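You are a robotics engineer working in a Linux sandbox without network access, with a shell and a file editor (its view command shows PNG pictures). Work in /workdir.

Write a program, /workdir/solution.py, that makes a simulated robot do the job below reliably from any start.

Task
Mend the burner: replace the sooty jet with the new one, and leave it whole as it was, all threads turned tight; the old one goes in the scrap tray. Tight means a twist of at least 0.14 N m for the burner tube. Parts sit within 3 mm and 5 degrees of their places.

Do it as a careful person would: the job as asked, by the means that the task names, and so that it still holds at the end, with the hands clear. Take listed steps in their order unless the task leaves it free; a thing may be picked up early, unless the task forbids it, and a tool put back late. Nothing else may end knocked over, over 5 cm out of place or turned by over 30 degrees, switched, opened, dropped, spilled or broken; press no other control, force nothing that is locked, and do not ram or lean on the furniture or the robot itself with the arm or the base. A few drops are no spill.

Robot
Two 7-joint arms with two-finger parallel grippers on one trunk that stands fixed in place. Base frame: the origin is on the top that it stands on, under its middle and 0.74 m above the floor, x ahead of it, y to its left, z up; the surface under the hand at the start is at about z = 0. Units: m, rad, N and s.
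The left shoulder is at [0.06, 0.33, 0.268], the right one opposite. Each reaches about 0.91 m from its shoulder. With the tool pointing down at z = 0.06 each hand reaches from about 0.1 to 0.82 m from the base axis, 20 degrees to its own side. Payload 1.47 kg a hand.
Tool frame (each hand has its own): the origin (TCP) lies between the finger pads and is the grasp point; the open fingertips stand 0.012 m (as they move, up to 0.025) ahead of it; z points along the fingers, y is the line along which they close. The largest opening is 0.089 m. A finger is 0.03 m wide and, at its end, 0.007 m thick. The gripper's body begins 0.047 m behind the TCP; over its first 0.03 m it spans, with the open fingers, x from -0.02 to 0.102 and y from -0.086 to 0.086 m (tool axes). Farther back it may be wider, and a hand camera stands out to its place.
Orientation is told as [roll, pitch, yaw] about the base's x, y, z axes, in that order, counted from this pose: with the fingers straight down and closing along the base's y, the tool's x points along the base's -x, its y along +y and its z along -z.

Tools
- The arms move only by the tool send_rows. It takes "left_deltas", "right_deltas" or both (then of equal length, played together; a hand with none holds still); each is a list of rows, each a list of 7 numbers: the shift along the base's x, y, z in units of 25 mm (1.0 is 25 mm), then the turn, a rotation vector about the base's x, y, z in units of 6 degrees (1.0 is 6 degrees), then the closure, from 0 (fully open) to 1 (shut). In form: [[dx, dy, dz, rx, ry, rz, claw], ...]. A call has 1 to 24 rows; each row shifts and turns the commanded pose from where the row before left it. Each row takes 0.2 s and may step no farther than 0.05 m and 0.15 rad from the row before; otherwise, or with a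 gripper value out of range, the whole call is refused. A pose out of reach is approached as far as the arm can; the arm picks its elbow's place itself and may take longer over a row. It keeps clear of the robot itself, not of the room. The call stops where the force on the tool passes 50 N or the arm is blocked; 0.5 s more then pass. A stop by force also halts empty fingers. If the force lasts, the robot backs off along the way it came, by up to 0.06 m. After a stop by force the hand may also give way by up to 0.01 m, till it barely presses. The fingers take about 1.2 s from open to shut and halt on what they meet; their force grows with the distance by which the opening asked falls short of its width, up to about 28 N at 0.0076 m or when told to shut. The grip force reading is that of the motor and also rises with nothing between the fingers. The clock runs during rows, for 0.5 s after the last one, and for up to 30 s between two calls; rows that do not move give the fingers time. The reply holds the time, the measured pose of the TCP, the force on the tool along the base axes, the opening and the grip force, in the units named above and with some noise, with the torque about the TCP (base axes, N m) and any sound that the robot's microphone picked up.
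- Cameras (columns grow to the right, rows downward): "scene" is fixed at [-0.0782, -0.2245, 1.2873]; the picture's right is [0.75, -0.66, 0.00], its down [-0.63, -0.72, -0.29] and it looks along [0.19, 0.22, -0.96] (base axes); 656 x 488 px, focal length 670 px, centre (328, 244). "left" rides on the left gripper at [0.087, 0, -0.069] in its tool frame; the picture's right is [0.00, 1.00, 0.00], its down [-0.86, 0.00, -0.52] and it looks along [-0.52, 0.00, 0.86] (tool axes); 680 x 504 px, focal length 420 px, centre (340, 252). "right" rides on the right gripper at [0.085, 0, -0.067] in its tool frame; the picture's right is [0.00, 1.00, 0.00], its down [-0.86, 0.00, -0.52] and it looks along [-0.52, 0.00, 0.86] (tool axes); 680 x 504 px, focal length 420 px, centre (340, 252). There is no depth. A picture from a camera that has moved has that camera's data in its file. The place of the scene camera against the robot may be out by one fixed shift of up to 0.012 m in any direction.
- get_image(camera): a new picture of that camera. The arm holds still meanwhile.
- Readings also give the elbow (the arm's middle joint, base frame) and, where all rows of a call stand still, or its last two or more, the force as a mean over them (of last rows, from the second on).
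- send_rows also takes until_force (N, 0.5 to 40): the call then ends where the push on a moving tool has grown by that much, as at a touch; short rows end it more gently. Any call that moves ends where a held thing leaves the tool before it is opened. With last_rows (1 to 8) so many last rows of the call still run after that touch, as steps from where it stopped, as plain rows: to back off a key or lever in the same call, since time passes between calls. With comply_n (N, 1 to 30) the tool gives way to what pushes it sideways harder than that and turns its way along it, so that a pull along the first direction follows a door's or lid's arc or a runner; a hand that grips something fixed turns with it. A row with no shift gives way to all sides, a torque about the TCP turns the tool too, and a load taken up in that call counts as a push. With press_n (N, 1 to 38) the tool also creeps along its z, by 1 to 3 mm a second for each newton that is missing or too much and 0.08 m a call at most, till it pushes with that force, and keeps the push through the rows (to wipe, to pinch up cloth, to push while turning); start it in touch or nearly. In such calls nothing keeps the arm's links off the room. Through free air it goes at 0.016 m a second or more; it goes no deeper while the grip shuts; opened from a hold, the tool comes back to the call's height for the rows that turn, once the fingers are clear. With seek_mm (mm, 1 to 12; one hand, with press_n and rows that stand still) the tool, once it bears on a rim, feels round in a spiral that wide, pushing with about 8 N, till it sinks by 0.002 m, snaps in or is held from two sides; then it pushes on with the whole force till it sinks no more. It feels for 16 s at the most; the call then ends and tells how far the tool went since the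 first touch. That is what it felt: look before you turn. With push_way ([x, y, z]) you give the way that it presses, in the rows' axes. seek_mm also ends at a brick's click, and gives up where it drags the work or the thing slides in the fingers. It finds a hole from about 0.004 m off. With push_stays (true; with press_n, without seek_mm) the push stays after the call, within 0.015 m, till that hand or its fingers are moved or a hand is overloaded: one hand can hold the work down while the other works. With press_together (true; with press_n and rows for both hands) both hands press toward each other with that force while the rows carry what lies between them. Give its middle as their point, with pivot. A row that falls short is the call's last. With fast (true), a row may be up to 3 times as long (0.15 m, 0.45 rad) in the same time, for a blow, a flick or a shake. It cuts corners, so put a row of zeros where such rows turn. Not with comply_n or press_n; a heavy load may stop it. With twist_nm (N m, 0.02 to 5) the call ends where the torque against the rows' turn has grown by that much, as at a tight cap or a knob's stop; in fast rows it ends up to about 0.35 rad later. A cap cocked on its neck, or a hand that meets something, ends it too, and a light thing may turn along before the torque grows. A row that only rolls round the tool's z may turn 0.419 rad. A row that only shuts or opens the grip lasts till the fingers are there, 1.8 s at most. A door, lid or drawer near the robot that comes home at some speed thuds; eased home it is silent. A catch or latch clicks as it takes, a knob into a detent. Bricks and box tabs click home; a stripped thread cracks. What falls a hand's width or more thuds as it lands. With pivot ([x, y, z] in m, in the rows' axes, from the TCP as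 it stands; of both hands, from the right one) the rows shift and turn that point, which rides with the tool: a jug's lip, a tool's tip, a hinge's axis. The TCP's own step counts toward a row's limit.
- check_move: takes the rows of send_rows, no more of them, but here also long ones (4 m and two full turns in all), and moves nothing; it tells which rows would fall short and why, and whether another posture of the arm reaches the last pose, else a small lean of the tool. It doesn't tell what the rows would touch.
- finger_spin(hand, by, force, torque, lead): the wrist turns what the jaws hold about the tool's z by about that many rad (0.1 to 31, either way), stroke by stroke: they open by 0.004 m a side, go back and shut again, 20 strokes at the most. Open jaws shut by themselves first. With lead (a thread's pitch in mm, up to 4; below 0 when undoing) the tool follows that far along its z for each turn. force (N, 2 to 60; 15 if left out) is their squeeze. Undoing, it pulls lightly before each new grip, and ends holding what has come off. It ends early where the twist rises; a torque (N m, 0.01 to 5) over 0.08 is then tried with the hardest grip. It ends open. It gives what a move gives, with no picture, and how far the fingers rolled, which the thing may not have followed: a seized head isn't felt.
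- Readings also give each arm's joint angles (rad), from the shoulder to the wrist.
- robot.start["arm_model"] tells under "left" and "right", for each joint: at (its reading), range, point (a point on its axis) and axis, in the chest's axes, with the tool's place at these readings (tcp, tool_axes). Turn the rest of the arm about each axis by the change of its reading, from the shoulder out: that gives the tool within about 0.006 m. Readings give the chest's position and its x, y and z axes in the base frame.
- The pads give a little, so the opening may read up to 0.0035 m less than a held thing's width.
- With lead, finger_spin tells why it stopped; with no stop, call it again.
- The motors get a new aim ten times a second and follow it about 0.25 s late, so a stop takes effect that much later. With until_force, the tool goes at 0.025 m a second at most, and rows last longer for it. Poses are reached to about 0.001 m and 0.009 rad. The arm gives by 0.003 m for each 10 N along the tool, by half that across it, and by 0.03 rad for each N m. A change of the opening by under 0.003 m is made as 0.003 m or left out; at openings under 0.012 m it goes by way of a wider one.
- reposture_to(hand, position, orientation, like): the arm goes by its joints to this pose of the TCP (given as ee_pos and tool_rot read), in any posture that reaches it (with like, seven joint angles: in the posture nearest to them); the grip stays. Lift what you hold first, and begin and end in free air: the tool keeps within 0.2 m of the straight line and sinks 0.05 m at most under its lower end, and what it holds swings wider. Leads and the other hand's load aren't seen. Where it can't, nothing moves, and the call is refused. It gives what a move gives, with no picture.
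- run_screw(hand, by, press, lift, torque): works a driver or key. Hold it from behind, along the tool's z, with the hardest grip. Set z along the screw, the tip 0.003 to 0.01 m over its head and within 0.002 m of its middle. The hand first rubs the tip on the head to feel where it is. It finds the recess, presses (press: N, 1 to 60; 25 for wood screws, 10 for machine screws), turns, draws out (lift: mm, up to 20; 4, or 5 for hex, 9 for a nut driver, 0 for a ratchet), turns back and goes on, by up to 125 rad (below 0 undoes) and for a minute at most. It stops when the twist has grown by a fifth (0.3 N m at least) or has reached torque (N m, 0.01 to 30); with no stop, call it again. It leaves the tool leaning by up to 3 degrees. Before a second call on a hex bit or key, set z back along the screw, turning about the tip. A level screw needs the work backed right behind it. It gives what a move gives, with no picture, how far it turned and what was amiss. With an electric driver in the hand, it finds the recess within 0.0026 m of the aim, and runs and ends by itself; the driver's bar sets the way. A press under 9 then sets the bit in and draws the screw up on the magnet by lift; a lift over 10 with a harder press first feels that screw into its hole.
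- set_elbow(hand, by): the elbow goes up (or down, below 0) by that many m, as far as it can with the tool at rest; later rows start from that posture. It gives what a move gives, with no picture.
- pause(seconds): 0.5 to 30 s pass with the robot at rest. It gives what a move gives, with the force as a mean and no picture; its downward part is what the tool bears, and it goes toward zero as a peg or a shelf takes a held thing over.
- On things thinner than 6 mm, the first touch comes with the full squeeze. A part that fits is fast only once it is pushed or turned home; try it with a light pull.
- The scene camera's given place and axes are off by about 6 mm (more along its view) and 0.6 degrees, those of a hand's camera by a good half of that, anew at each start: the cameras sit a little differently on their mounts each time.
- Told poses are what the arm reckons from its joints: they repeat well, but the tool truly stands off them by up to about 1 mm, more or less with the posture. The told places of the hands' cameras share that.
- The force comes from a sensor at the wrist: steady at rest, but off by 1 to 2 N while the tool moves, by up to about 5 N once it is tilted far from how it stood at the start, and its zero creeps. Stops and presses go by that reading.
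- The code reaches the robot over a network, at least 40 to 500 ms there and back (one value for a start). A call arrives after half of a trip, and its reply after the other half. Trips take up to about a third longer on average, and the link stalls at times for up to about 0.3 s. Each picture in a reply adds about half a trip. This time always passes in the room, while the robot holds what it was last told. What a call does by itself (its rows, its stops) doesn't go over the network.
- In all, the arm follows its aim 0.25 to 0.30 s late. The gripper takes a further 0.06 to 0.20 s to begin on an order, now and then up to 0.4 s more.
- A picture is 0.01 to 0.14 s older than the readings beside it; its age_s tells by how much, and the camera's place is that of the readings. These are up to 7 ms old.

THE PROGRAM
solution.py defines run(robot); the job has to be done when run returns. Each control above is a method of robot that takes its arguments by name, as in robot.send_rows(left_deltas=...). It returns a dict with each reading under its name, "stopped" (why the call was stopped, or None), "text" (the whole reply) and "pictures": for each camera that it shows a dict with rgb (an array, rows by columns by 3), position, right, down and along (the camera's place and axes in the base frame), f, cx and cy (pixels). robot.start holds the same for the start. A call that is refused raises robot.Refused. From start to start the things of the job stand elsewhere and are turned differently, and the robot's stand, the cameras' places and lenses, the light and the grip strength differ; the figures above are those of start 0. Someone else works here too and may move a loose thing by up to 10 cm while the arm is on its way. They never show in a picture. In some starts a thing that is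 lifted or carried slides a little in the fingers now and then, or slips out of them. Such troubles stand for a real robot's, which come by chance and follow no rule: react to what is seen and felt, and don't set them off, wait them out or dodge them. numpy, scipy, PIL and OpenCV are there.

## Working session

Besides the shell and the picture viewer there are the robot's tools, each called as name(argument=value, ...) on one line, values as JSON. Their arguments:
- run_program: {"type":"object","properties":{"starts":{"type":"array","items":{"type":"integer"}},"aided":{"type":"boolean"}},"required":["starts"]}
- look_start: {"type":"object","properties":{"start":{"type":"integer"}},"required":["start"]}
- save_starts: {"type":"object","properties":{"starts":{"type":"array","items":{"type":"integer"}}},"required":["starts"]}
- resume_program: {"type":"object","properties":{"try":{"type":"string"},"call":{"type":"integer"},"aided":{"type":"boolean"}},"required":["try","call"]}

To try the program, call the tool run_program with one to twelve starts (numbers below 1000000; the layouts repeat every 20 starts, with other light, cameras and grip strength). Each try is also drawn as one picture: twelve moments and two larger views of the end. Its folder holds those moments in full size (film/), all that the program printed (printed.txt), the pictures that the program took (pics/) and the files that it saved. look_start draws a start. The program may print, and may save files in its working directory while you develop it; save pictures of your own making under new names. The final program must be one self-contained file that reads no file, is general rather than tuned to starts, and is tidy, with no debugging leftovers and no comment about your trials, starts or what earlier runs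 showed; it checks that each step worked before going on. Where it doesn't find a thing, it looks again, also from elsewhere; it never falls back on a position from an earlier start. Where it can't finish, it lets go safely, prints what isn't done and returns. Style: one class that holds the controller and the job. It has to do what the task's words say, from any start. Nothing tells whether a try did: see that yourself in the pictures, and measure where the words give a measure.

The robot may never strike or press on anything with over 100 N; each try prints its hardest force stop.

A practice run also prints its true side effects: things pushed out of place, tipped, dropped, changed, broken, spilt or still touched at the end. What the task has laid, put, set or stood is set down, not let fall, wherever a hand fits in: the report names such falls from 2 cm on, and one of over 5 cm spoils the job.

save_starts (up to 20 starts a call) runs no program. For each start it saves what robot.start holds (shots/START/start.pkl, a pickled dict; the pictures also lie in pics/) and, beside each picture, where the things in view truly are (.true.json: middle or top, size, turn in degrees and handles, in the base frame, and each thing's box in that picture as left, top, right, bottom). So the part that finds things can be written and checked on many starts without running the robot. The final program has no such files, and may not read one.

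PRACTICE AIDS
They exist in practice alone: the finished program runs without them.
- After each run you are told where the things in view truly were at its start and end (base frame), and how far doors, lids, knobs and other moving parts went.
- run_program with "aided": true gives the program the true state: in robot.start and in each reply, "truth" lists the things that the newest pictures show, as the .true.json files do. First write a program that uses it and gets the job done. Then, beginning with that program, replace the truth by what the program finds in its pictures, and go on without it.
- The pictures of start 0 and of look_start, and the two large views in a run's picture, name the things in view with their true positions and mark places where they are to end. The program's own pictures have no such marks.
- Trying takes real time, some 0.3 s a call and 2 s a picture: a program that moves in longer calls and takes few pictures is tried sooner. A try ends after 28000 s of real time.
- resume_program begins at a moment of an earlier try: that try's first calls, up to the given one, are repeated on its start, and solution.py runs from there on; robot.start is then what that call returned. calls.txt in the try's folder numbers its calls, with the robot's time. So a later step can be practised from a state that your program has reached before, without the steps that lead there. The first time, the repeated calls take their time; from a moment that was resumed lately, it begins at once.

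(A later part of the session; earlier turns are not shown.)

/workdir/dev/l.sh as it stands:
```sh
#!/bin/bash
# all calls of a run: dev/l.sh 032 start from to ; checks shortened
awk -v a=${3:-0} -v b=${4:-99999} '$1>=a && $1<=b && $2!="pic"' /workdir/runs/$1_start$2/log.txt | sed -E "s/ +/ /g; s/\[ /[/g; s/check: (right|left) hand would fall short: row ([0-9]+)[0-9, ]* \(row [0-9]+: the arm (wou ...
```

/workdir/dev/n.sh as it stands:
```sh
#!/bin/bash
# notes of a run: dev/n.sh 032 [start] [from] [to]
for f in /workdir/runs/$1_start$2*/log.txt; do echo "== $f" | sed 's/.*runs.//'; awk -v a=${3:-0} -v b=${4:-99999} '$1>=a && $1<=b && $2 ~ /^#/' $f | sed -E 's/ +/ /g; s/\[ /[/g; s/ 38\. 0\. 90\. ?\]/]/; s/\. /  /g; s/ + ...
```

run_program(starts=[200,201,202,203,204,205,206,207,208,209,210,213], aided=true)

```text
start 200: the program ran to its end; ended at 658 s after 394 calls; force stops 0; side effects: none; picture: runs/071_start200/film.png
truly, at the start (base frame, m): wind shield middle [0.285, 0.045, 0.109], turned -90.0 degrees; new jet middle [0.113, -0.131, 0.006], turned -45.0 degrees; burner tube middle [0.285, 0.045, 0.104], turned -90.0 degrees; scrap tray top [0.215, 0.205, 0.004], turned -90.0 degrees; burner leaflet middle [0.538, 0.105, 0.133], turned -84.0 degrees; bench burner middle [0.285, 0.045, 0.038], turned -90.0 degrees; scrap tray middle [0.215, 0.205, 0.009], turned -90.0 degrees
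truly, at the end (base frame, m): wind shield middle [0.18, 0.031, 0.051], turned -64.0 degrees; new jet middle [0.113, -0.131, 0.006], turned -45.0 degrees; burner tube middle [0.213, 0.007, 0.022], turned 115.0 degrees; sooty jet middle [0.285, 0.045, 0.081], turned -90.0 degrees; scrap tray top [0.215, 0.205, 0.004], turned -90.0 degrees; small gas can middle [0.265, -0.235, 0.07], turned -90.0 degrees; thumbtack middle [0.195, -0.355, 0.016], turned -90.0 degrees; thumbtack middle [0.195, -0.395, 0.016], turned -90.0 degrees; thumbtack middle [0.195, -0.315, 0.016], turned -90.0 degrees; refill leaflet middle [0.564, -0.445, 0.133], turned -90.0 degrees; middling adapter nozzle middle [0.195, -0.44, 0.02], turned -90.0 degrees; thick adapter nozzle middle [0.195, -0.48, 0.02], turned -90.0 degrees; empty lighter middle [0.337, -0.635, 0.007], turned 3.0 degrees; empty lighter middle [0.261, -0.635, 0.007], turned -5.0 degrees; empty lighter middle [0.199, -0.635, 0.007], turned 6.0 degrees
Setback: the tube slipped out of the fingers.
Setback: neither hand gets at the tube.
Setback: neither hand gets at the tube.
Setback: neither hand gets at the tube.
Setback: neither hand gets at the tube.
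Setback: neither hand gets at the tube.
Setback: neither hand gets at the tube.
Setback: neither hand gets at the tube.
Setback: neither hand gets at the tube.
Setback: neither hand gets at the tube.
Setback: neither hand gets at the tube.
Setback: neither hand gets at the tube.
Not done: unscrew the burner tube; put the sooty jet in the scrap tray; fit the new jet; screw the burner tube on tight; put the wind shield back.
t 657.6

start 201: the program ran to its end; ended at 447 s after 268 calls; force stops 0; side effects: none; picture: runs/071_start201/film.png
truly, at the start (base frame, m): wind shield middle [0.335, 0.045, 0.109], turned -90.0 degrees; new jet middle [0.343, -0.051, 0.006], turned -127.0 degrees; burner tube middle [0.335, 0.045, 0.104], turned -90.0 degrees; scrap tray top [0.265, 0.205, 0.004], turned -90.0 degrees; scrap tray middle [0.265, 0.205, 0.009], turned -90.0 degrees; small gas can middle [0.315, -0.235, 0.07], turned -90.0 degrees; burner leaflet middle [0.574, 0.03, 0.133], turned -101.0 degrees; bench burner middle [0.335, 0.045, 0.038], turned -90.0 degrees
truly, at the end (base frame, m): wind shield middle [0.331, 0.042, 0.109], turned -89.0 degrees; new jet middle [0.331, 0.043, 0.081], turned -66.0 degrees; burner tube middle [0.331, 0.043, 0.104], turned 114.0 degrees; sooty jet middle [0.268, 0.229, 0.01], turned 11.0 degrees; scrap tray top [0.265, 0.206, 0.004], turned -90.0 degrees; bench burner middle [0.331, 0.043, 0.038], turned -90.0 degrees; burner leaflet middle [0.574, 0.03, 0.133], turned -101.0 degrees; scrap tray middle [0.265, 0.206, 0.009], turned -90.0 degrees; small gas can middle [0.315, -0.235, 0.07], turned -90.0 degrees
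The burner is mended.
t 446.9

start 202: the program ran to its end; ended at 286 s after 154 calls; force stops 0; side effects: none; picture: runs/071_start202/film.png
truly, at the start (base frame, m): wind shield middle [0.235, 0.095, 0.109], turned -90.0 degrees; new jet middle [0.245, 0.173, 0.006], turned 110.0 degrees; burner tube middle [0.235, 0.095, 0.104], turned -90.0 degrees; scrap tray top [0.165, 0.255, 0.004], turned -90.0 degrees; burner leaflet middle [0.487, 0.201, 0.133], turned -95.0 degrees; bench burner middle [0.235, 0.095, 0.038], turned -90.0 degrees; scrap tray middle [0.165, 0.255, 0.009], turned -90.0 degrees; small gas can middle [0.215, -0.185, 0.07], turned -90.0 degrees
truly, at the end (base frame, m): wind shield middle [0.117, 0.034, 0.051], turned -141.0 degrees; new jet middle [0.245, 0.173, 0.006], turned 110.0 degrees; burner tube middle [0.157, 0.076, 0.04], turned 61.0 degrees; sooty jet middle [0.236, 0.095, 0.081], turned -91.0 degrees; scrap tray top [0.165, 0.255, 0.004], turned -90.0 degrees; bench burner middle [0.236, 0.095, 0.038], turned -91.0 degrees; scrap tray middle [0.165, 0.255, 0.009], turned -90.0 degrees; small gas can middle [0.215, -0.185, 0.07], turned -90.0 degrees; burner leaflet middle [0.487, 0.201, 0.133], turned -95.0 degrees
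Setback: the tube did not meet the table.
Setback: the tube did not meet the table.
Setback: the tube did not meet the table.
Setback: the tube did not meet the table.
Setback: the tube did not meet the table.
Setback: the tube did not meet the table.
Setback: the tube did not meet the table.
Setback: the tube did not meet the table.
Setback: the tube did not meet the table.
Setback: the tube did not meet the table.
Setback: the tube did not meet the table.
Setback: the tube did not meet the table.
Not done: unscrew the burner tube; put the sooty jet in the scrap tray; fit the new jet; screw the burner tube on tight; put the wind shield back.
t 285.9

start 203: the program ran to its end; ended at 396 s after 275 calls; force stops 0; side effects: none; picture: runs/071_start203/film.png
truly, at the start (base frame, m): wind shield middle [0.285, 0.045, 0.109], turned -90.0 degrees; new jet middle [0.33, -0.106, 0.006], turned 105.0 degrees; burner tube middle [0.285, 0.045, 0.104], turned -90.0 degrees; scrap tray top [0.215, 0.205, 0.004], turned -90.0 degrees; small gas can middle [0.265, -0.235, 0.07], turned -90.0 degrees; burner leaflet middle [0.495, 0.092, 0.133], turned -86.0 degrees; bench burner middle [0.285, 0.045, 0.038], turned -90.0 degrees; scrap tray middle [0.215, 0.205, 0.009], turned -90.0 degrees; refill leaflet middle [0.564, -0.445, 0.133], turned -90.0 degrees; thumbtack middle [0.195, -0.315, 0.016], turned -90.0 degrees; thumbtack middle [0.195, -0.355, 0.016], turned -90.0 degrees; thumbtack middle [0.195, -0.395, 0.016], turned -90.0 degrees
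truly, at the end (base frame, m): wind shield middle [0.28, 0.041, 0.109], turned -90.0 degrees; burner tube middle [0.28, 0.04, 0.104], turned 80.0 degrees; sooty jet middle [0.215, 0.203, 0.019], turned -89.0 degrees; scrap tray top [0.215, 0.205, 0.004], turned -90.0 degrees; bench burner middle [0.28, 0.04, 0.038], turned -90.0 degrees; burner leaflet middle [0.495, 0.092, 0.133], turned -86.0 degrees; scrap tray middle [0.215, 0.205, 0.009], turned -90.0 degrees; small gas can middle [0.265, -0.235, 0.07], turned -90.0 degrees
The burner is mended.
t 396.0

start 204: the program ran to its end; ended at 473 s after 311 calls; force stops 0; side effects: none; picture: runs/071_start204/film.png
truly, at the start (base frame, m): wind shield middle [0.285, 0.045, 0.109], turned -90.0 degrees; new jet middle [0.079, -0.051, 0.006], turned -153.0 degrees; burner tube middle [0.285, 0.045, 0.104], turned -90.0 degrees; scrap tray top [0.215, 0.205, 0.004], turned -90.0 degrees; burner leaflet middle [0.53, 0.017, 0.133], turned -85.0 degrees; bench burner middle [0.285, 0.045, 0.038], turned -90.0 degrees; small gas can middle [0.265, -0.235, 0.07], turned -90.0 degrees; scrap tray middle [0.215, 0.205, 0.009], turned -90.0 degrees; thumbtack middle [0.195, -0.355, 0.016], turned -90.0 degrees
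truly, at the end (base frame, m): wind shield middle [0.28, 0.041, 0.109], turned 29.0 degrees; burner tube middle [0.281, 0.041, 0.104], turned 132.0 degrees; sooty jet middle [0.192, 0.213, 0.01], turned -134.0 degrees; scrap tray top [0.215, 0.205, 0.004], turned -90.0 degrees; bench burner middle [0.281, 0.041, 0.038], turned -86.0 degrees; burner leaflet middle [0.53, 0.017, 0.133], turned -85.0 degrees; scrap tray middle [0.215, 0.205, 0.009], turned -90.0 degrees; small gas can middle [0.265, -0.235, 0.07], turned -90.0 degrees
Setback: the shield is not where it was.
The burner is mended.
t 473.2

start 205: the program ran to its end; ended at 365 s after 253 calls; force stops 0; side effects: none; picture: runs/071_start205/film.png
truly, at the start (base frame, m): wind shield middle [0.335, 0.045, 0.109], turned -90.0 degrees; new jet middle [0.366, -0.158, 0.006], turned 160.0 degrees; burner tube middle [0.335, 0.045, 0.104], turned -90.0 degrees; scrap tray top [0.21, -0.001, 0.004], turned 19.0 degrees; burner leaflet middle [0.583, 0.115, 0.133], turned -81.0 degrees; small gas can middle [0.315, -0.235, 0.07], turned -90.0 degrees; bench burner middle [0.335, 0.045, 0.038], turned -90.0 degrees; thumbtack middle [0.245, -0.315, 0.016], turned -90.0 degrees; thumbtack middle [0.245, -0.355, 0.016], turned -90.0 degrees; scrap tray middle [0.21, -0.001, 0.009], turned 19.0 degrees; thumbtack middle [0.245, -0.395, 0.016], turned -90.0 degrees
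truly, at the end (base frame, m): wind shield middle [0.332, 0.042, 0.109], turned -90.0 degrees; burner tube middle [0.332, 0.042, 0.104], turned 154.0 degrees; sooty jet middle [0.21, 0.022, 0.01], turned 6.0 degrees; scrap tray top [0.21, -0.001, 0.004], turned 19.0 degrees; bench burner middle [0.332, 0.042, 0.038], turned -91.0 degrees; scrap tray middle [0.21, -0.001, 0.009], turned 19.0 degrees; burner leaflet middle [0.583, 0.115, 0.133], turned -81.0 degrees; small gas can middle [0.315, -0.235, 0.07], turned -90.0 degrees
The burner is mended.
t 364.6

start 206: the program ran to its end; ended at 436 s after 279 calls; force stops 0; side effects: none; picture: runs/071_start206/film.png
truly, at the start (base frame, m): wind shield middle [0.335, 0.145, 0.109], turned -90.0 degrees; new jet middle [0.066, 0.158, 0.006], turned 38.0 degrees; burner tube middle [0.335, 0.145, 0.104], turned -90.0 degrees; scrap tray top [0.265, 0.305, 0.004], turned -90.0 degrees; burner leaflet middle [0.509, 0.117, 0.133], turned -89.0 degrees; bench burner middle [0.335, 0.145, 0.038], turned -90.0 degrees; small gas can middle [0.315, -0.135, 0.07], turned -90.0 degrees; scrap tray middle [0.265, 0.305, 0.009], turned -90.0 degrees
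truly, at the end (base frame, m): wind shield middle [0.333, 0.143, 0.109], turned -89.0 degrees; burner tube middle [0.333, 0.143, 0.104], turned -20.0 degrees; sooty jet middle [0.263, 0.305, 0.019], turned -89.0 degrees; scrap tray top [0.265, 0.305, 0.004], turned -90.0 degrees; burner leaflet middle [0.509, 0.117, 0.133], turned -89.0 degrees; bench burner middle [0.333, 0.143, 0.038], turned -90.0 degrees; scrap tray middle [0.265, 0.305, 0.009], turned -90.0 degrees; small gas can middle [0.315, -0.135, 0.07], turned -90.0 degrees
The burner is mended.
t 435.6

start 207: the program ran to its end; ended at 420 s after 282 calls; force stops 0; side effects: none; picture: runs/071_start207/film.png
truly, at the start (base frame, m): wind shield middle [0.335, 0.145, 0.109], turned -90.0 degrees; new jet middle [0.083, 0.141, 0.006], turned 170.0 degrees; burner tube middle [0.335, 0.145, 0.104], turned -90.0 degrees; scrap tray top [0.265, 0.305, 0.004], turned -90.0 degrees; burner leaflet middle [0.561, 0.114, 0.133], turned -90.0 degrees; scrap tray middle [0.265, 0.305, 0.009], turned -90.0 degrees; small gas can middle [0.315, -0.135, 0.07], turned -90.0 degrees; bench burner middle [0.335, 0.145, 0.038], turned -90.0 degrees
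truly, at the end (base frame, m): wind shield middle [0.334, 0.144, 0.109], turned -90.0 degrees; burner tube middle [0.334, 0.143, 0.104], turned 96.0 degrees; sooty jet middle [0.264, 0.306, 0.019], turned -89.0 degrees; scrap tray top [0.265, 0.305, 0.004], turned -90.0 degrees; bench burner middle [0.334, 0.143, 0.038], turned -90.0 degrees; burner leaflet middle [0.561, 0.114, 0.133], turned -90.0 degrees; scrap tray middle [0.265, 0.305, 0.009], turned -90.0 degrees; small gas can middle [0.315, -0.135, 0.07], turned -90.0 degrees
The burner is mended.
t 420.0

start 208: the program ran to its end; ended at 528 s after 274 calls; force stops 0; side effects: none; picture: runs/071_start208/film.png
truly, at the start (base frame, m): wind shield middle [0.285, 0.045, 0.109], turned -90.0 degrees; new jet middle [0.239, -0.144, 0.006], turned -164.0 degrees; burner tube middle [0.285, 0.045, 0.104], turned -90.0 degrees; scrap tray top [0.215, 0.205, 0.004], turned -90.0 degrees; small gas can middle [0.265, -0.235, 0.07], turned -90.0 degrees; burner leaflet middle [0.567, 0.129, 0.133], turned -86.0 degrees; bench burner middle [0.285, 0.045, 0.038], turned -90.0 degrees; scrap tray middle [0.215, 0.205, 0.009], turned -90.0 degrees; refill leaflet middle [0.564, -0.445, 0.133], turned -90.0 degrees; thumbtack middle [0.195, -0.315, 0.016], turned -90.0 degrees; thumbtack middle [0.195, -0.355, 0.016], turned -90.0 degrees; thumbtack middle [0.195, -0.395, 0.016], turned -90.0 degrees
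truly, at the end (base frame, m): wind shield middle [0.285, 0.043, 0.109], turned -90.0 degrees; burner tube middle [0.284, 0.043, 0.104], turned 137.0 degrees; sooty jet middle [0.195, 0.22, 0.01], turned -153.0 degrees; scrap tray top [0.215, 0.206, 0.004], turned -90.0 degrees; bench burner middle [0.284, 0.043, 0.038], turned -90.0 degrees; scrap tray middle [0.215, 0.206, 0.009], turned -90.0 degrees; burner leaflet middle [0.567, 0.129, 0.133], turned -86.0 degrees; small gas can middle [0.265, -0.235, 0.07], turned -90.0 degrees
The burner is mended.
t 527.4

start 209: the program ran to its end; ended at 466 s after 296 calls; force stops 0; side effects: none; picture: runs/071_start209/film.png
truly, at the start (base frame, m): wind shield middle [0.235, 0.145, 0.109], turned -90.0 degrees; new jet middle [0.208, 0.053, 0.006], turned -87.0 degrees; burner tube middle [0.235, 0.145, 0.104], turned -90.0 degrees; scrap tray top [0.105, 0.101, 0.004], turned 51.0 degrees; burner leaflet middle [0.477, 0.26, 0.133], turned -84.0 degrees; small gas can middle [0.215, -0.135, 0.07], turned -90.0 degrees; bench burner middle [0.235, 0.145, 0.038], turned -90.0 degrees; refill leaflet middle [0.514, -0.345, 0.133], turned -90.0 degrees
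truly, at the end (base frame, m): wind shield middle [0.234, 0.144, 0.109], turned -90.0 degrees; burner tube middle [0.234, 0.144, 0.104], turned 99.0 degrees; sooty jet middle [0.107, 0.098, 0.019], turned -59.0 degrees; scrap tray top [0.105, 0.101, 0.004], turned 51.0 degrees; bench burner middle [0.234, 0.144, 0.038], turned -90.0 degrees; scrap tray middle [0.105, 0.101, 0.009], turned 51.0 degrees; burner leaflet middle [0.477, 0.26, 0.133], turned -84.0 degrees; small gas can middle [0.215, -0.135, 0.07], turned -90.0 degrees
Setback: the new jet is not where it was.
The burner is mended.
t 465.6

start 210: the program ran to its end; ended at 531 s after 338 calls; force stops 0; side effects: none; picture: runs/071_start210/film.png
truly, at the start (base frame, m): wind shield middle [0.335, 0.095, 0.109], turned -90.0 degrees; new jet middle [0.387, -0.097, 0.006], turned -118.0 degrees; burner tube middle [0.335, 0.095, 0.104], turned -90.0 degrees; scrap tray top [0.208, 0.05, 0.004], turned -112.0 degrees; small gas can middle [0.315, -0.185, 0.07], turned -90.0 degrees; burner leaflet middle [0.567, 0.07, 0.133], turned -75.0 degrees; bench burner middle [0.335, 0.095, 0.038], turned -90.0 degrees; thumbtack middle [0.245, -0.265, 0.016], turned -90.0 degrees; scrap tray middle [0.208, 0.05, 0.009], turned -112.0 degrees; thumbtack middle [0.245, -0.305, 0.016], turned -90.0 degrees; thumbtack middle [0.245, -0.345, 0.016], turned -90.0 degrees; refill leaflet middle [0.614, -0.395, 0.133], turned -90.0 degrees
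truly, at the end (base frame, m): wind shield middle [0.335, 0.094, 0.109], turned -94.0 degrees; burner tube middle [0.335, 0.093, 0.104], turned 135.0 degrees; sooty jet middle [0.216, 0.076, 0.01], turned 25.0 degrees; scrap tray top [0.208, 0.051, 0.004], turned -112.0 degrees; bench burner middle [0.335, 0.093, 0.038], turned -90.0 degrees; burner leaflet middle [0.567, 0.07, 0.133], turned -75.0 degrees; scrap tray middle [0.208, 0.051, 0.009], turned -112.0 degrees; small gas can middle [0.315, -0.185, 0.07], turned -90.0 degrees
Setback: the new jet is not where it was.
Setback: the new jet slipped out of the fingers.
The burner is mended.
t 530.9

start 213: the program ran to its end; ended at 467 s after 292 calls; force stops 0; side effects: none; picture: runs/071_start213/film.png
truly, at the start (base frame, m): wind shield middle [0.235, 0.145, 0.109], turned -90.0 degrees; new jet middle [0.274, -0.005, 0.006], turned 81.0 degrees; burner tube middle [0.235, 0.145, 0.104], turned -90.0 degrees; burner leaflet middle [0.433, 0.249, 0.133], turned -100.0 degrees; bench burner middle [0.235, 0.145, 0.038], turned -90.0 degrees; scrap tray middle [0.091, 0.091, 0.009], turned 80.0 degrees
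truly, at the end (base frame, m): wind shield middle [0.23, 0.144, 0.109], turned -89.0 degrees; burner tube middle [0.23, 0.143, 0.104], turned -40.0 degrees; sooty jet middle [0.071, 0.087, 0.01], turned -110.0 degrees; scrap tray top [0.091, 0.091, 0.004], turned 80.0 degrees; bench burner middle [0.23, 0.143, 0.038], turned -88.0 degrees; burner leaflet middle [0.433, 0.249, 0.133], turned -100.0 degrees; scrap tray middle [0.091, 0.091, 0.009], turned 80.0 degrees; small gas can middle [0.215, -0.135, 0.07], turned -90.0 degrees
The burner is mended.
t 466.9
```

```bash
cd /workdir && grep -n "" runs/071_start202/log.txt | grep -n -m1 "did not meet"; dev/l.sh 071 202 195 235 | cut -c1-260 | head -40
```

```text
111:111: 176.1 #! the tube did not meet the table
 196.4 r n7 p=[206. -6.2 279. ] r=[0. 0. -114.1] F=[0.1, 0.2, -0.5] Tz=0.0 op=29.6 q=[-65 33 140 131 -21 76 20] el=536 
 199.4 r n6 p=[150.4 91.1 99.3] r=[-0.2 -0.5 -89.1] F=[0.0, -0.6, -0.9] Tz=0.01 op=29.6 q=[-45 -8 123 135 10 42 -21] el=554 
 202.4 r n11 {until_force: 2.5} p=[150.1 90.7 69.1] r=[0.1 -0.2 -89.2] F=[-0.1, -0.2, -0.7] Tz=0.0 op=29.6 q=[-50 -13 128 136 17 37 -25] el=546 
 202.4 #! the tube did not meet the table
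 204.7 r n7 p=[206.7 -6.2 278.1] r=[-0.1 -0.1 -114.5] F=[0.1, -0.4, -0.7] Tz=0.0 op=29.6 q=[-63 34 138 131 -22 77 21] el=534 
 207.9 r n6 p=[150.5 91. 99.7] r=[-0.3 -0.3 -89.5] F=[0.0, -0.4, -0.6] Tz=0.0 op=29.6 q=[-42 -9 119 135 12 42 -22] el=554 
 210.8 r n11 {until_force: 2.5} p=[150.3 90.9 69.2] r=[0.1 -0.1 -89.4] F=[-0.1, -0.3, -0.4] Tz=0.0 op=29.1 q=[-47 -14 125 136 19 37 -27] el=544 
 210.8 #! the tube did not meet the table
 213.1 r n7 p=[206.2 -6.7 277.6] r=[0. -0.1 -114.6] F=[-0.1, -0.3, -0.5] Tz=-0.01 op=29.1 q=[-61 35 137 131 -23 77 22] el=531 
 216.0 r n6 p=[150.1 91.4 100. ] r=[0. -0.2 -89.3] F=[0.2, -0.4, -0.5] Tz=0.0 op=29.1 q=[-40 -9 117 135 12 42 -22] el=553 
 218.9 r n11 {until_force: 2.5} p=[149.9 90.6 69.4] r=[0. -0.2 -89.4] F=[-0.1, -0.4, -0.6] Tz=0.0 op=29.1 q=[-44 -16 123 136 21 38 -28] el=543 
 218.9 #! the tube did not meet the table
 221.3 r n7 p=[206. -6.4 277.5] r=[0.1 -0.3 -114.4] F=[-0.1, -0.5, -0.9] Tz=0.0 op=29.1 q=[-59 36 136 131 -24 78 23] el=528 
 225.0 r n9 p=[150.1 90.8 100.4] r=[-0.1 -0.1 -64.4] F=[0.1, -0.2, -0.6] Tz=0.0 op=29.1 q=[6 13 72 135 -18 43 -24] el=550 
 228.0 r n11 {until_force: 2.5} p=[150.2 90.8 68.8] r=[-0.2 -0.1 -64.4] F=[0.0, -0.3, -0.5] Tz=0.01 op=29.1 q=[14 19 63 135 -27 39 -18] el=538 
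 228.0 #! the tube did not meet the table
 231.1 r n10 p=[206.7 -6.7 279.1] r=[-0.1 -0.1 -114.6] F=[0.0, -0.5, -0.6] Tz=0.0 op=29.1 q=[-59 36 136 131 -24 78 23] el=528 
 234.0 r n6 p=[150.1 91.9 99.4] r=[0.1 -0.2 -89.4] F=[-0.1, -0.2, -0.8] Tz=0.0 op=29.1 q=[-36 -11 113 135 15 42 -24] el=552 
```

```bash
cd /workdir && dev/n.sh 071 200 | sed -n '18,50p' | cut -c1-200
```

```text
 115.9 # confirm burner [284.9 45.3] q=0.84 err [-0.1 0.3 0 ] y-90 t0
 129.6 # confirm burner [284.7 45.4] q=0.84 err [-0.3 0.4 0 ] y-90 t0
 140.6 # weight None None q=1.40 
 143.2 # weight None None q=0.90 
 146.3 #! the tube slipped out of the fingers
 153.3 # seat tube [285.1 45.1 110.1 0 90 ] q=0.16 err [72.1 38.1 88.1] y115 t101
 153.3 # askew tube None q=0.00 
 170.1 # likely tube [215 5 16 225 0.] 0.38; [176 13 16 122 0.] 0.28; [243 206 16 90 0.] 0.29; [217 178 19 182 0.] 0.31;
 190.8 # find tube [210.5 9 15.5 225.3 0 ] q=0.44 err [-2.5 2 -6.5] y115 t101
 195.4 #! neither hand gets at the tube
 215.0 # likely tube [-67 356 16 346 0.] 0.13; [211 8 16 224 0.] 0.47; [173 25 16 66 0.] 0.27; [243 207 16 90 0.] 0.29; [216 178 19 -1 0.] 0.30;
 231.9 # find tube [210.6 8.6 15.5 225.3 0 ] q=0.41 err [-2.4 1.6 -6.5] y115 t101
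 236.6 #! neither hand gets at the tube
 255.4 # likely tube [-37 351 16 178 0.] 0.10; [215 4 16 213 0.] 0.38; [243 200 16 270 0.] 0.30; [217 178 19 181 0.] 0.31;
 273.3 # find tube [211.9 7.9 15.5 222.9 0 ] q=0.36 err [-1.1 0.9 -6.5] y115 t101
 277.9 #! neither hand gets at the tube
 297.4 # likely tube [211 8 16 224 0.] 0.47; [243 206 16 89 0.] 0.29; [173 45 40 0 90.] 0.45; [216 178 19 -1 0.] 0.30;
 315.7 # find tube [210.7 8.4 15.5 225.1 0 ] q=0.39 err [-2.3 1.4 -6.5] y115 t101
 320.4 #! neither hand gets at the tube
 341.4 # likely tube [212 8 16 224 0.] 0.45; [171 46 40 0 90.] 0.38; [241 207 16 270 0.] 0.31; [217 178 19 181 0.] 0.30;
 363.4 # find tube [209.6 8.4 15.5 225.4 0 ] q=0.48 err [-3.4 1.4 -6.5] y115 t101
 369.0 #! neither hand gets at the tube
 390.3 # likely tube [-29 354 16 178 0.] 0.09; [211 9 16 225 0.] 0.45; [171 45 40 0 90.] 0.30; [240 207 16 270 0.] 0.30; [217 178 19 181 0.] 0.30;
 412.1 # find tube [211.5 7.8 15.5 222.9 0 ] q=0.46 err [-1.5 0.8 -6.5] y115 t101
 417.4 #! neither hand gets at the tube
 438.6 # likely tube [-54 354 16 349 0.] 0.13; [211 9 16 224 0.] 0.45; [171 44 40 0 90.] 0.38; [243 206 16 89 0.] 0.30; [217 178 19 181 0.] 0.31;
 460.7 # find tube [211.3 8.2 15.5 223.5 0 ] q=0.44 err [-1.7 1.2 -6.5] y115 t101
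 465.5 #! neither hand gets at the tube
 486.7 # likely tube [-16 348 16 165 0.] 0.10; [211 9 16 224 0.] 0.45; [172 23 16 298 0.] 0.24; [243 206 16 89 0.] 0.30; [217 178 19 181 0.] 0.33;
 505.4 # find tube [211.1 8.3 15.5 223.8 0 ] q=0.42 err [-1.9 1.3 -6.5] y115 t101
 510.3 #! neither hand gets at the tube
 533.2 # likely tube [-60 357 16 346 0.] 0.12; [216 4 16 213 0.] 0.36; [243 205 16 89 0.] 0.28; [217 230 19 179 0.] 0.31;
 555.9 # find tube [211.6 8.5 15.5 223.8 0 ] q=0.39 err [-1.4 1.5 -6.5] y115 t101
```

```bash
cd /workdir && sed -n '96,113p' runs/071_start202/log.txt | cut -c1-230; echo; grep -n -B8 -A3 -m1 "slipped" runs/071_start200/log.txt | cut -c1-260; ls runs/071_start200/pics | head -40
```

```text
 152.2 r n1  p=[236.4  93.2 142.1] r=[ -0.1  -0.2 116. ] F=[0.2, -0.3, 0.2] Tz=0.0 op=46.3 q=[-34 -50  88 123  54  71  93] el=458 
 153.2 r n1  p=[236.7  94.8 142.1] r=[ -0.2   0.3 115.5] F=[0.2, -0.4, 0.3] Tz=0.01 op=46.3 q=[-34 -50  88 122  54  71  94] el=456 
 154.8 r n1  p=[235.9  94.7 142.8] r=[  0.1   0.4 115.5] F=[-2.4, -1.5, 2.0] Tz=0.0 op=28.9 q=[-34 -50  88 122  54  71  94] el=457 
 156.5 r n5 {'press_n': 10, 'comply_n': 2} p=[235.7  94.6 142.7] r=[  0.    0.3 115.5] F=[0.6, 2.0, 6.7] Tz=0.0 op=28.9 q=[-34 -50  88 122  54  71  94] el=457 
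 160.0 r n13 {'press_n': 10, 'comply_n': 2, 'twist_nm': 0.3} p=[235.1  95.  143. ] r=[ 0.  -0.2 19.7] F=[0.3, -0.4, 7.8] Tz=-0.02 op=28.9 q=[ -54   -8  120  127    9   49 -139] el=554 
 161.8 r n5 {'press_n': 1, 'comply_n': 2} p=[235.   94.1 142.8] r=[ 0.  -0.2 19.6] F=[1.5, 1.5, 2.5] Tz=0.0 op=28.9 q=[ -54   -8  120  127    9   49 -139] el=554 
 163.2 r n3  p=[235.3  93.8 147.5] r=[-0.1  0.  19.6] F=[0.5, 0.5, -1.2] Tz=0.01 op=28.9 q=[ -53   -8  120  126    8   50 -138] el=555 
 164.4 r n0 {'seconds': 0.5} p=[235.3  93.7 147.6] r=[-0.1  0.  19.6] F=[0.4, 0.4, -1.2] Tz=0.0 op=28.9 q=[ -53   -8  120  126    8   50 -138] el=555 
 164.4 # weight None None q=1.50 
 165.9 r n4  p=[235.3  93.6 158.4] r=[-0.1  0.1 19.6] F=[0.1, -0.3, -0.9] Tz=0.0 op=28.9 q=[ -52   -6  119  126    6   52 -137] el=557 
 167.2 r n0 {'seconds': 0.5} p=[235.4  93.5 158.3] r=[-0.1  0.1 19.6] F=[0.1, -0.2, -1.1] Tz=0.0 op=28.9 q=[ -52   -6  119  126    6   52 -137] el=557 
 167.2 # weight None None q=1.40 
 172.1 r n15  p=[150.3  90.8  98.4] r=[ -0.1   0.2 -70.3] F=[0.0, -0.4, -1.2] Tz=-0.01 op=29.6 q=[-48  -7 126 136   9  41 -39] el=555 
 173.1 r n1  p=[149.7  91.3 100.2] r=[  0.2  -0.5 -70.5] F=[0.2, -0.2, -1.0] Tz=0.0 op=29.6 q=[-47  -7 125 135   8  41 -37] el=555 
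 176.1 r n11 {'until_force': 2.5} p=[148.7  91.2  68.9] r=[  0.2  -0.5 -70.5] F=[0.2, -0.2, -0.8] Tz=0.0 op=29.6 q=[-53 -13 131 136  15  37 -42] el=546 
 176.1 #! the tube did not meet the table
 178.8 r n9  p=[206.8  -6.1 277.8] r=[  -0.1   -0.2 -114.4] F=[0.4, -0.2, -1.0] Tz=-0.01 op=29.6 q=[-68  31 142 131 -19  76  18] el=540 
 181.8 r n6  p=[149.4  91.3  99.6] r=[  0.   -0.4 -89.5] F=[0.0, -0.1, -0.8] Tz=0.0 op=29.6 q=[-53  -7 131 135   7  41 -18] el=555 

100- 138.4 r n5 {'press_n': 1, 'comply_n': 2} p=[284.5  44.2 142.2] r=[ 0.4 -0.4 10.9] F=[1.4, 2.2, 0.4] Tz=-0.01 op=28.4 q=[  29    0   30  132    0   47 -132] el=561 
101- 139.6 r n3  p=[284.4  44.2 147.2] r=[ 0.1 -0.3 10.9] F=[0.9, 1.1, -1.4] Tz=0.0 op=28.4 q=[  29    0   30  132    0   48 -132] el=561 
102- 140.6 r n0 {'seconds': 0.5} p=[284.4  44.3 147.3] r=[ 0.1 -0.3 10.9] F=[0.5, 0.6, -1.1] Tz=0.0 op=28.4 q=[  29    0   30  131    0   48 -132] el=561 
103- 140.6 # weight None None q=1.40 
104- 142.1 r n4  p=[283.9  43.9 158. ] r=[ 0.  -0.2 10.9] F=[-0.1, -0.1, -0.7] Tz=0.0 op=28.4 q=[  29   -2   30  131    1   50 -133] el=562 
105- 143.2 r n0 {'seconds': 0.5} p=[283.9  44.  157.9] r=[ 0.  -0.2 10.9] F=[-0.2, -0.1, -0.6] Tz=0.0 op=28.4 q=[  29   -1   30  131    1   50 -132] el=562 
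106- 143.2 # weight None None q=0.90 
107- 146.3 r n15  p=[254.2  -6.1 180.9] r=[  0.   -0.1 -50.7] F=[-0.1, -0.1, 0.5] Tz=0.0 op=0.0 q=[ 25 -17  32 140  11  55 -79] el=561 stopped in row 10 (right hand): the held thing left the tool; the commanded pose is now the measured one
108: 146.3 #! the tube slipped out of the fingers
109- 148.4 r n4  p=[257.1  60.9 224.5] r=[ -0.2  10.  -30.1] F=[0.0, -0.2, 0.3] Tz=0.0 op=0.0 q=[ 28  -6  29 124  15  63 -99] el=564 
110- 150.8 r n1  p=[257.5  61.2 224.7] r=[ -0.2  10.1 -30.2] F=[-0.1, -0.3, 0.7] Tz=0.0 op=88.8 q=[ 28  -6  29 124  15  63 -99] el=564 
111- 150.8 pic 19
000_left.json
000_left.png
000_right.json
000_right.png
000_scene.json
000_scene.png
006_right.json
006_right.png
008_right.json
008_right.png
011_right.json
011_right.png
013_right.json
013_right.png
015_right.json
015_right.png
018_right.json
018_right.png
020_right.json
020_right.png
022_right.json
022_right.png
026_right.json
026_right.png
030_right.json
030_right.png
034_right.json
034_right.png
039_right.json
039_right.png
044_right.json
044_right.png
057_right.json
057_right.png
062_right.json
062_right.png
074_right.json
074_right.png
084_right.json
084_right.png
```

View /workdir/runs/071_start200/film.png

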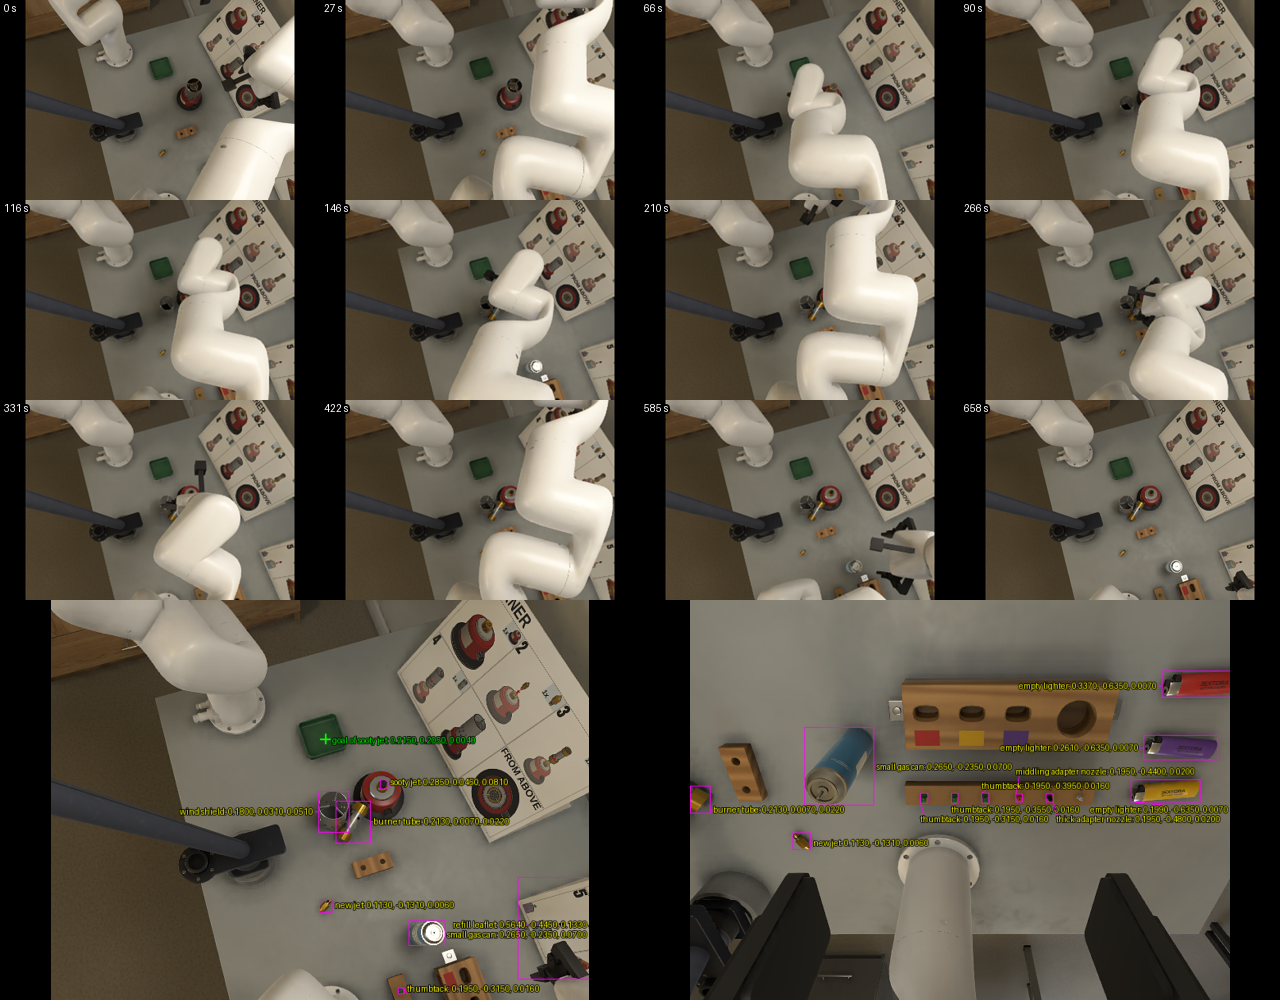

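```bash
cd /workdir && tail -12 runs/071_start202/log.txt | cut -c1-200; echo; n=0; for d in runs/0[3-7]*; do [ -f $d/log.txt ] && grep -q "## survey" $d/log.txt && n=$((n+1)); done; echo whole runs $n; for d in runs/0[3-7]*; do [ -f $d/log.txt ] && grep -q "## survey" $d/log.txt && grep -h "#!" $d/log.txt | cut -c8- | sort -u; done | sort | uniq -c | sort -rn | head -40; cat dev/off.py
```

```text
 265.5 #! the tube did not meet the table
 268.0 r n7  p=[207.2  -6.4 278.1] r=[   0.2   -0.1 -114.3] F=[-0.1, 0.0, -0.9] Tz=0.01 op=29.1 q=[-55  38 134 130 -27  79  25] el=522 
 271.1 r n6  p=[149.7  92.1 100.7] r=[ -0.3   0.  -89.3] F=[0.1, -0.1, -0.4] Tz=0.01 op=29.1 q=[  8  13  71 135 -17  43   0] el=550 
 272.1 r n1  p=[149.9  91.   99.4] r=[  0.   -0.4 -89.3] F=[0.1, -0.4, -0.7] Tz=0.0 op=29.1 q=[  8  13  70 135 -18  43   1] el=550 
 275.0 r n11 {'until_force': 2.5} p=[149.9  90.3  68.6] r=[  0.3  -0.1 -89.3] F=[0.0, -0.4, -0.6] Tz=0.0 op=29.1 q=[ 15  18  62 136 -26  39   7] el=540 
 275.0 #! the tube did not meet the table
 277.6 r n5  p=[149.1  90.6 100.1] r=[  0.4  -0.2 -64.6] F=[0.1, -0.5, -0.9] Tz=0.0 op=29.1 q=[  3  16  76 135 -23  44 -20] el=546 
 280.6 r n11 {'until_force': 2.5} p=[149.8  90.3  69.1] r=[  0.4  -0.3 -64.2] F=[0.1, -0.4, -0.8] Tz=0.01 op=29.1 q=[ 12  21  66 135 -31  40 -15] el=535 
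 281.7 r n2 {'until_force': 3.0} p=[149.4  90.2  72.6] r=[  0.4  -0.3 -64.3] F=[0.1, -0.3, -0.9] Tz=0.0 op=29.1 q=[ 11  20  67 135 -30  41 -16] el=537 
 283.1 r n1  p=[149.4  90.5  72.6] r=[  0.4  -0.3 -64.3] F=[0.1, 0.0, 0.2] Tz=-0.01 op=46.0 q=[ 11  20  67 135 -30  41 -16] el=536 
 284.3 r n2  p=[149.5  90.9 120.6] r=[ -0.1  -0.3 -64.2] F=[-0.1, -0.6, 0.4] Tz=0.0 op=46.0 q=[ -3  13  82 133 -18  47 -24] el=552 
 285.9 r n6  p=[149.9  90.6 219.9] r=[ -0.1  -0.3 -64.3] F=[-0.2, -0.4, 0.0] Tz=0.0 op=46.0 q=[-28  20 112 125 -21  65 -21] el=550 right hand out of reach, approached as far as the arm can: row 3 (row

whole runs 97
      7 #! the shield slipped out of the fingers
      6 #! the shield is not where it was
      5 #! the new jet is not where it was
      5 #! neither hand gets at the new jet
      4 #! the tube slipped out of the fingers
      4 #! the hand does not get at the tray
      3 #! the right hand did not get where it was sent
      3 #! the new jet slipped out of the fingers
      3 #! the left hand did not get where it was sent
      3 #! the fingers met something on the way down to the new jet
      2 #! the tray is not where it was
      2 #! the old jet slipped out of the fingers
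      2 #! the new jet does not stand in its socket
      2 #! the new jet did not find its socket
      2 #! the new jet cannot be brought over the burner
      2 #! the burner is not where it was
      1 #! there is no room to set the tube down
      1 #! the tube is not where it was
      1 #! the tube did not meet the table
      1 #! the tube cannot be brought over the burner
      1 #! the old jet is not seen in the tray
      1 #! the new jet was not found
      1 #! the burner was not found
      1 #! neither hand gets at the tube
      1 #! neither hand gets at the shield
import sys,pickle,glob,time
exec(''.join(open(f).read() for f in sorted(glob.glob('/workdir/src/[a-e]_*.py'))+['/workdir/dev/hook.py','/workdir/dev/dry.py']))
def job(run,step='take_off_shield'):
    d=pickle.load(open(glob.glob(f'/workdir/runs/{run}*/state_{step}.pkl')[0],'rb')); d['room']=d['room'].astype(float); return Dry.__new__(Dry).setup(d)
if __name__=='__main__':
    for r in sys.argv[1:]:
        j=job(r); t=time.time(); print(r,j.go(),round(time.time()-t,1),j.brief())
```

```bash
cd /workdir && ls runs/071_start202/film; cat dev/dry.py; python - <<'EOF'
from PIL import Image
import glob
f=sorted(glob.glob('runs/071_start202/film/*'))
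print(Image.open(f[0]).size)
EOF
```

```text
00_0s.png
01_18s.png
02_40s.png
03_60s.png
04_80s.png
05_100s.png
06_127s.png
07_152s.png
08_182s.png
09_216s.png
10_254s.png
11_286s.png

# ---- dry planner
_match = match_at_rest
class Dry(BurnerRepair):
    def setup(s, src, robot=None):
        import copy
        s.__dict__.update(copy.deepcopy({k: v for k, v in src.items() if k != 'robot'})); s.robot = robot or s; s.real = robot; s.real_aim = copy.deepcopy((s.aim, s.aim_axes))
        s.out = []; s.state = dict(s.state); s.state['text'] = 'snap'; s.worst = {}; s.checks = 0; s.setbacks = 0; s.chance = np.random.default_rng(0); s.unloaded = 0; s.screwed_on = src.get('screwed_on', 1080)
        return s
    class Refused(Exception): pass
    def note(s, *a, **k): pass
    def send(s, *a, **k): return True
    def sync(s, hand): pass
    def measured(s, hand): return s.aim[hand], s.aim_axes[hand]
    def grips(s, *a): return True
    def set_opening(s, hand, o): s.opening[hand] = o; s.state[hand + '_opening'] = 0.076
    def follow(s, hand, goals, *a, **k): s.aim[hand] = np.array(goals[-1]); s.aim_axes[hand] = hand_axes(goals[-1]); return True
    def feel(s, hand, goal, force=3., step=0): s.follow(hand, [raised(goal, 0.006 * (force == 2.5))]); return 0.001 * (force == 2.5)
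    def press(s, *a, **k): pass
    def roll(s, angle, *a, **k): s.follow('right', [s.aim['right'] + [0, 0, 0, angle, 0]]); return k.get('twist_nm') != 0.08 or a[0] > 6
    def lifts_free(s): return True
    def tighten(s, l): return True
    def look(s): return {}
    def confirm(s, *a, **k): pass
    def check_grip(s, v): pass
    def seen_height(s, n): return 0
    def felt_height(s, n): return 0
    def find(s, n): raise KeyError(n)
    def recognise(s, *a): return True
    def reaches(s, hand, opening, *corners):
        g = corners[-1]; s.checks += 1; s.route(hand, corners[0], opening)
        if s.real is None:
            fl = g[:3] - 0.247 * hand_axes(g)[:, 2]
            return crowding(g) < 0.012 and np.linalg.norm(fl - np.r_[SHOULDERS[hand], 0.268]) < 0.715
        keep = s.aim, s.aim_axes; s.aim, s.aim_axes = s.real_aim
        try:
            a = s.aim[hand]; path = interpolate([a, raised(a, max(0.3 - a[2], 0)), raised(g, max(0.3 - g[2], 0)), g], 0.12, 40)[:24]
            t = s.real.r.check_move(**{f'{hand}_deltas': s.rows_along(hand, path)})['text']; ok = 'every row is in reach' in t
            s.out.append(('check', hand, g, t)); return ok
        finally: s.aim, s.aim_axes = keep
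    def choose(s, hand, poses, openings, hover=0., ignore=(), costs=0., least=0.002):
        import sys
        p = super().choose(hand, poses, openings, hover, ignore, costs, least); who = sys._getframe(1).f_code.co_name
        room = None if p is None else s.clearance([raised(p, u) for u in (0, .02, .05, .1)], np.min(openings), ignore, hand=hand)
        s.out.append((who, hand, p, room)); return p
    def go(s, steps=('look_at_new_jet', 'take_off_shield', 'take_off_tube', 'scrap_old_jet', 'fit_new_jet', 'screw_on_tube', 'put_shield_back')):
        global match_at_rest
        match_at_rest = lambda views, grey, name, place, floor, span: (rest_poses(name, place, floor)[-1], 1.0)
        try:
            for n in steps:
                s.out.append(('step', n, None, None)); getattr(s, n)()
            return 'ok'
        except Setback as e: return f'FAIL {n}: {e}'
        finally: match_at_rest = _match
    def brief(s):
        o = []
        for w, h, p, r in s.out:
            if w == 'step': o.append('|')
            elif w == 'check':
                if 'every row' not in r: o.append('x')
            elif p is None: o.append(f'{w[:4]}:None')
            else: o.append(f'{w[:4]}{"L" * (h == "left")}({p[0]*1e3:.0f},{p[1]*1e3:.0f},{p[3] - neutral_yaw(h, p):.0f},{p[4]:.0f}){r*1e3:.0f}')
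        return ' '.join(o)
_run = run
def run(robot):
    global STOP
    STOP = 'take_off_shield'; tap = Tap(robot); job = tap.job = Dev(tap)
    try: job.run()
    except KeyboardInterrupt: pass
    open('log.txt', 'w').write('\n'.join(tap.log) + '\n')
    pickle.dump(dict(pics=tap.pics, heights=job.heights, grey=job.grey, parts=job.parts, kept=job.kept_free), open('data.pkl', 'wb'))
    job.state = {k: v for k, v in job.state.items() if k != 'pictures'}
    d = Dry.__new__(Dry).setup(job.__dict__, tap); r = d.go(); print(r); open('dry.txt', 'w').write(r + '\n' + d.brief() + '\n'); pickle.dump(d.out, open('dry.pkl', 'wb'))
(640, 400)
```

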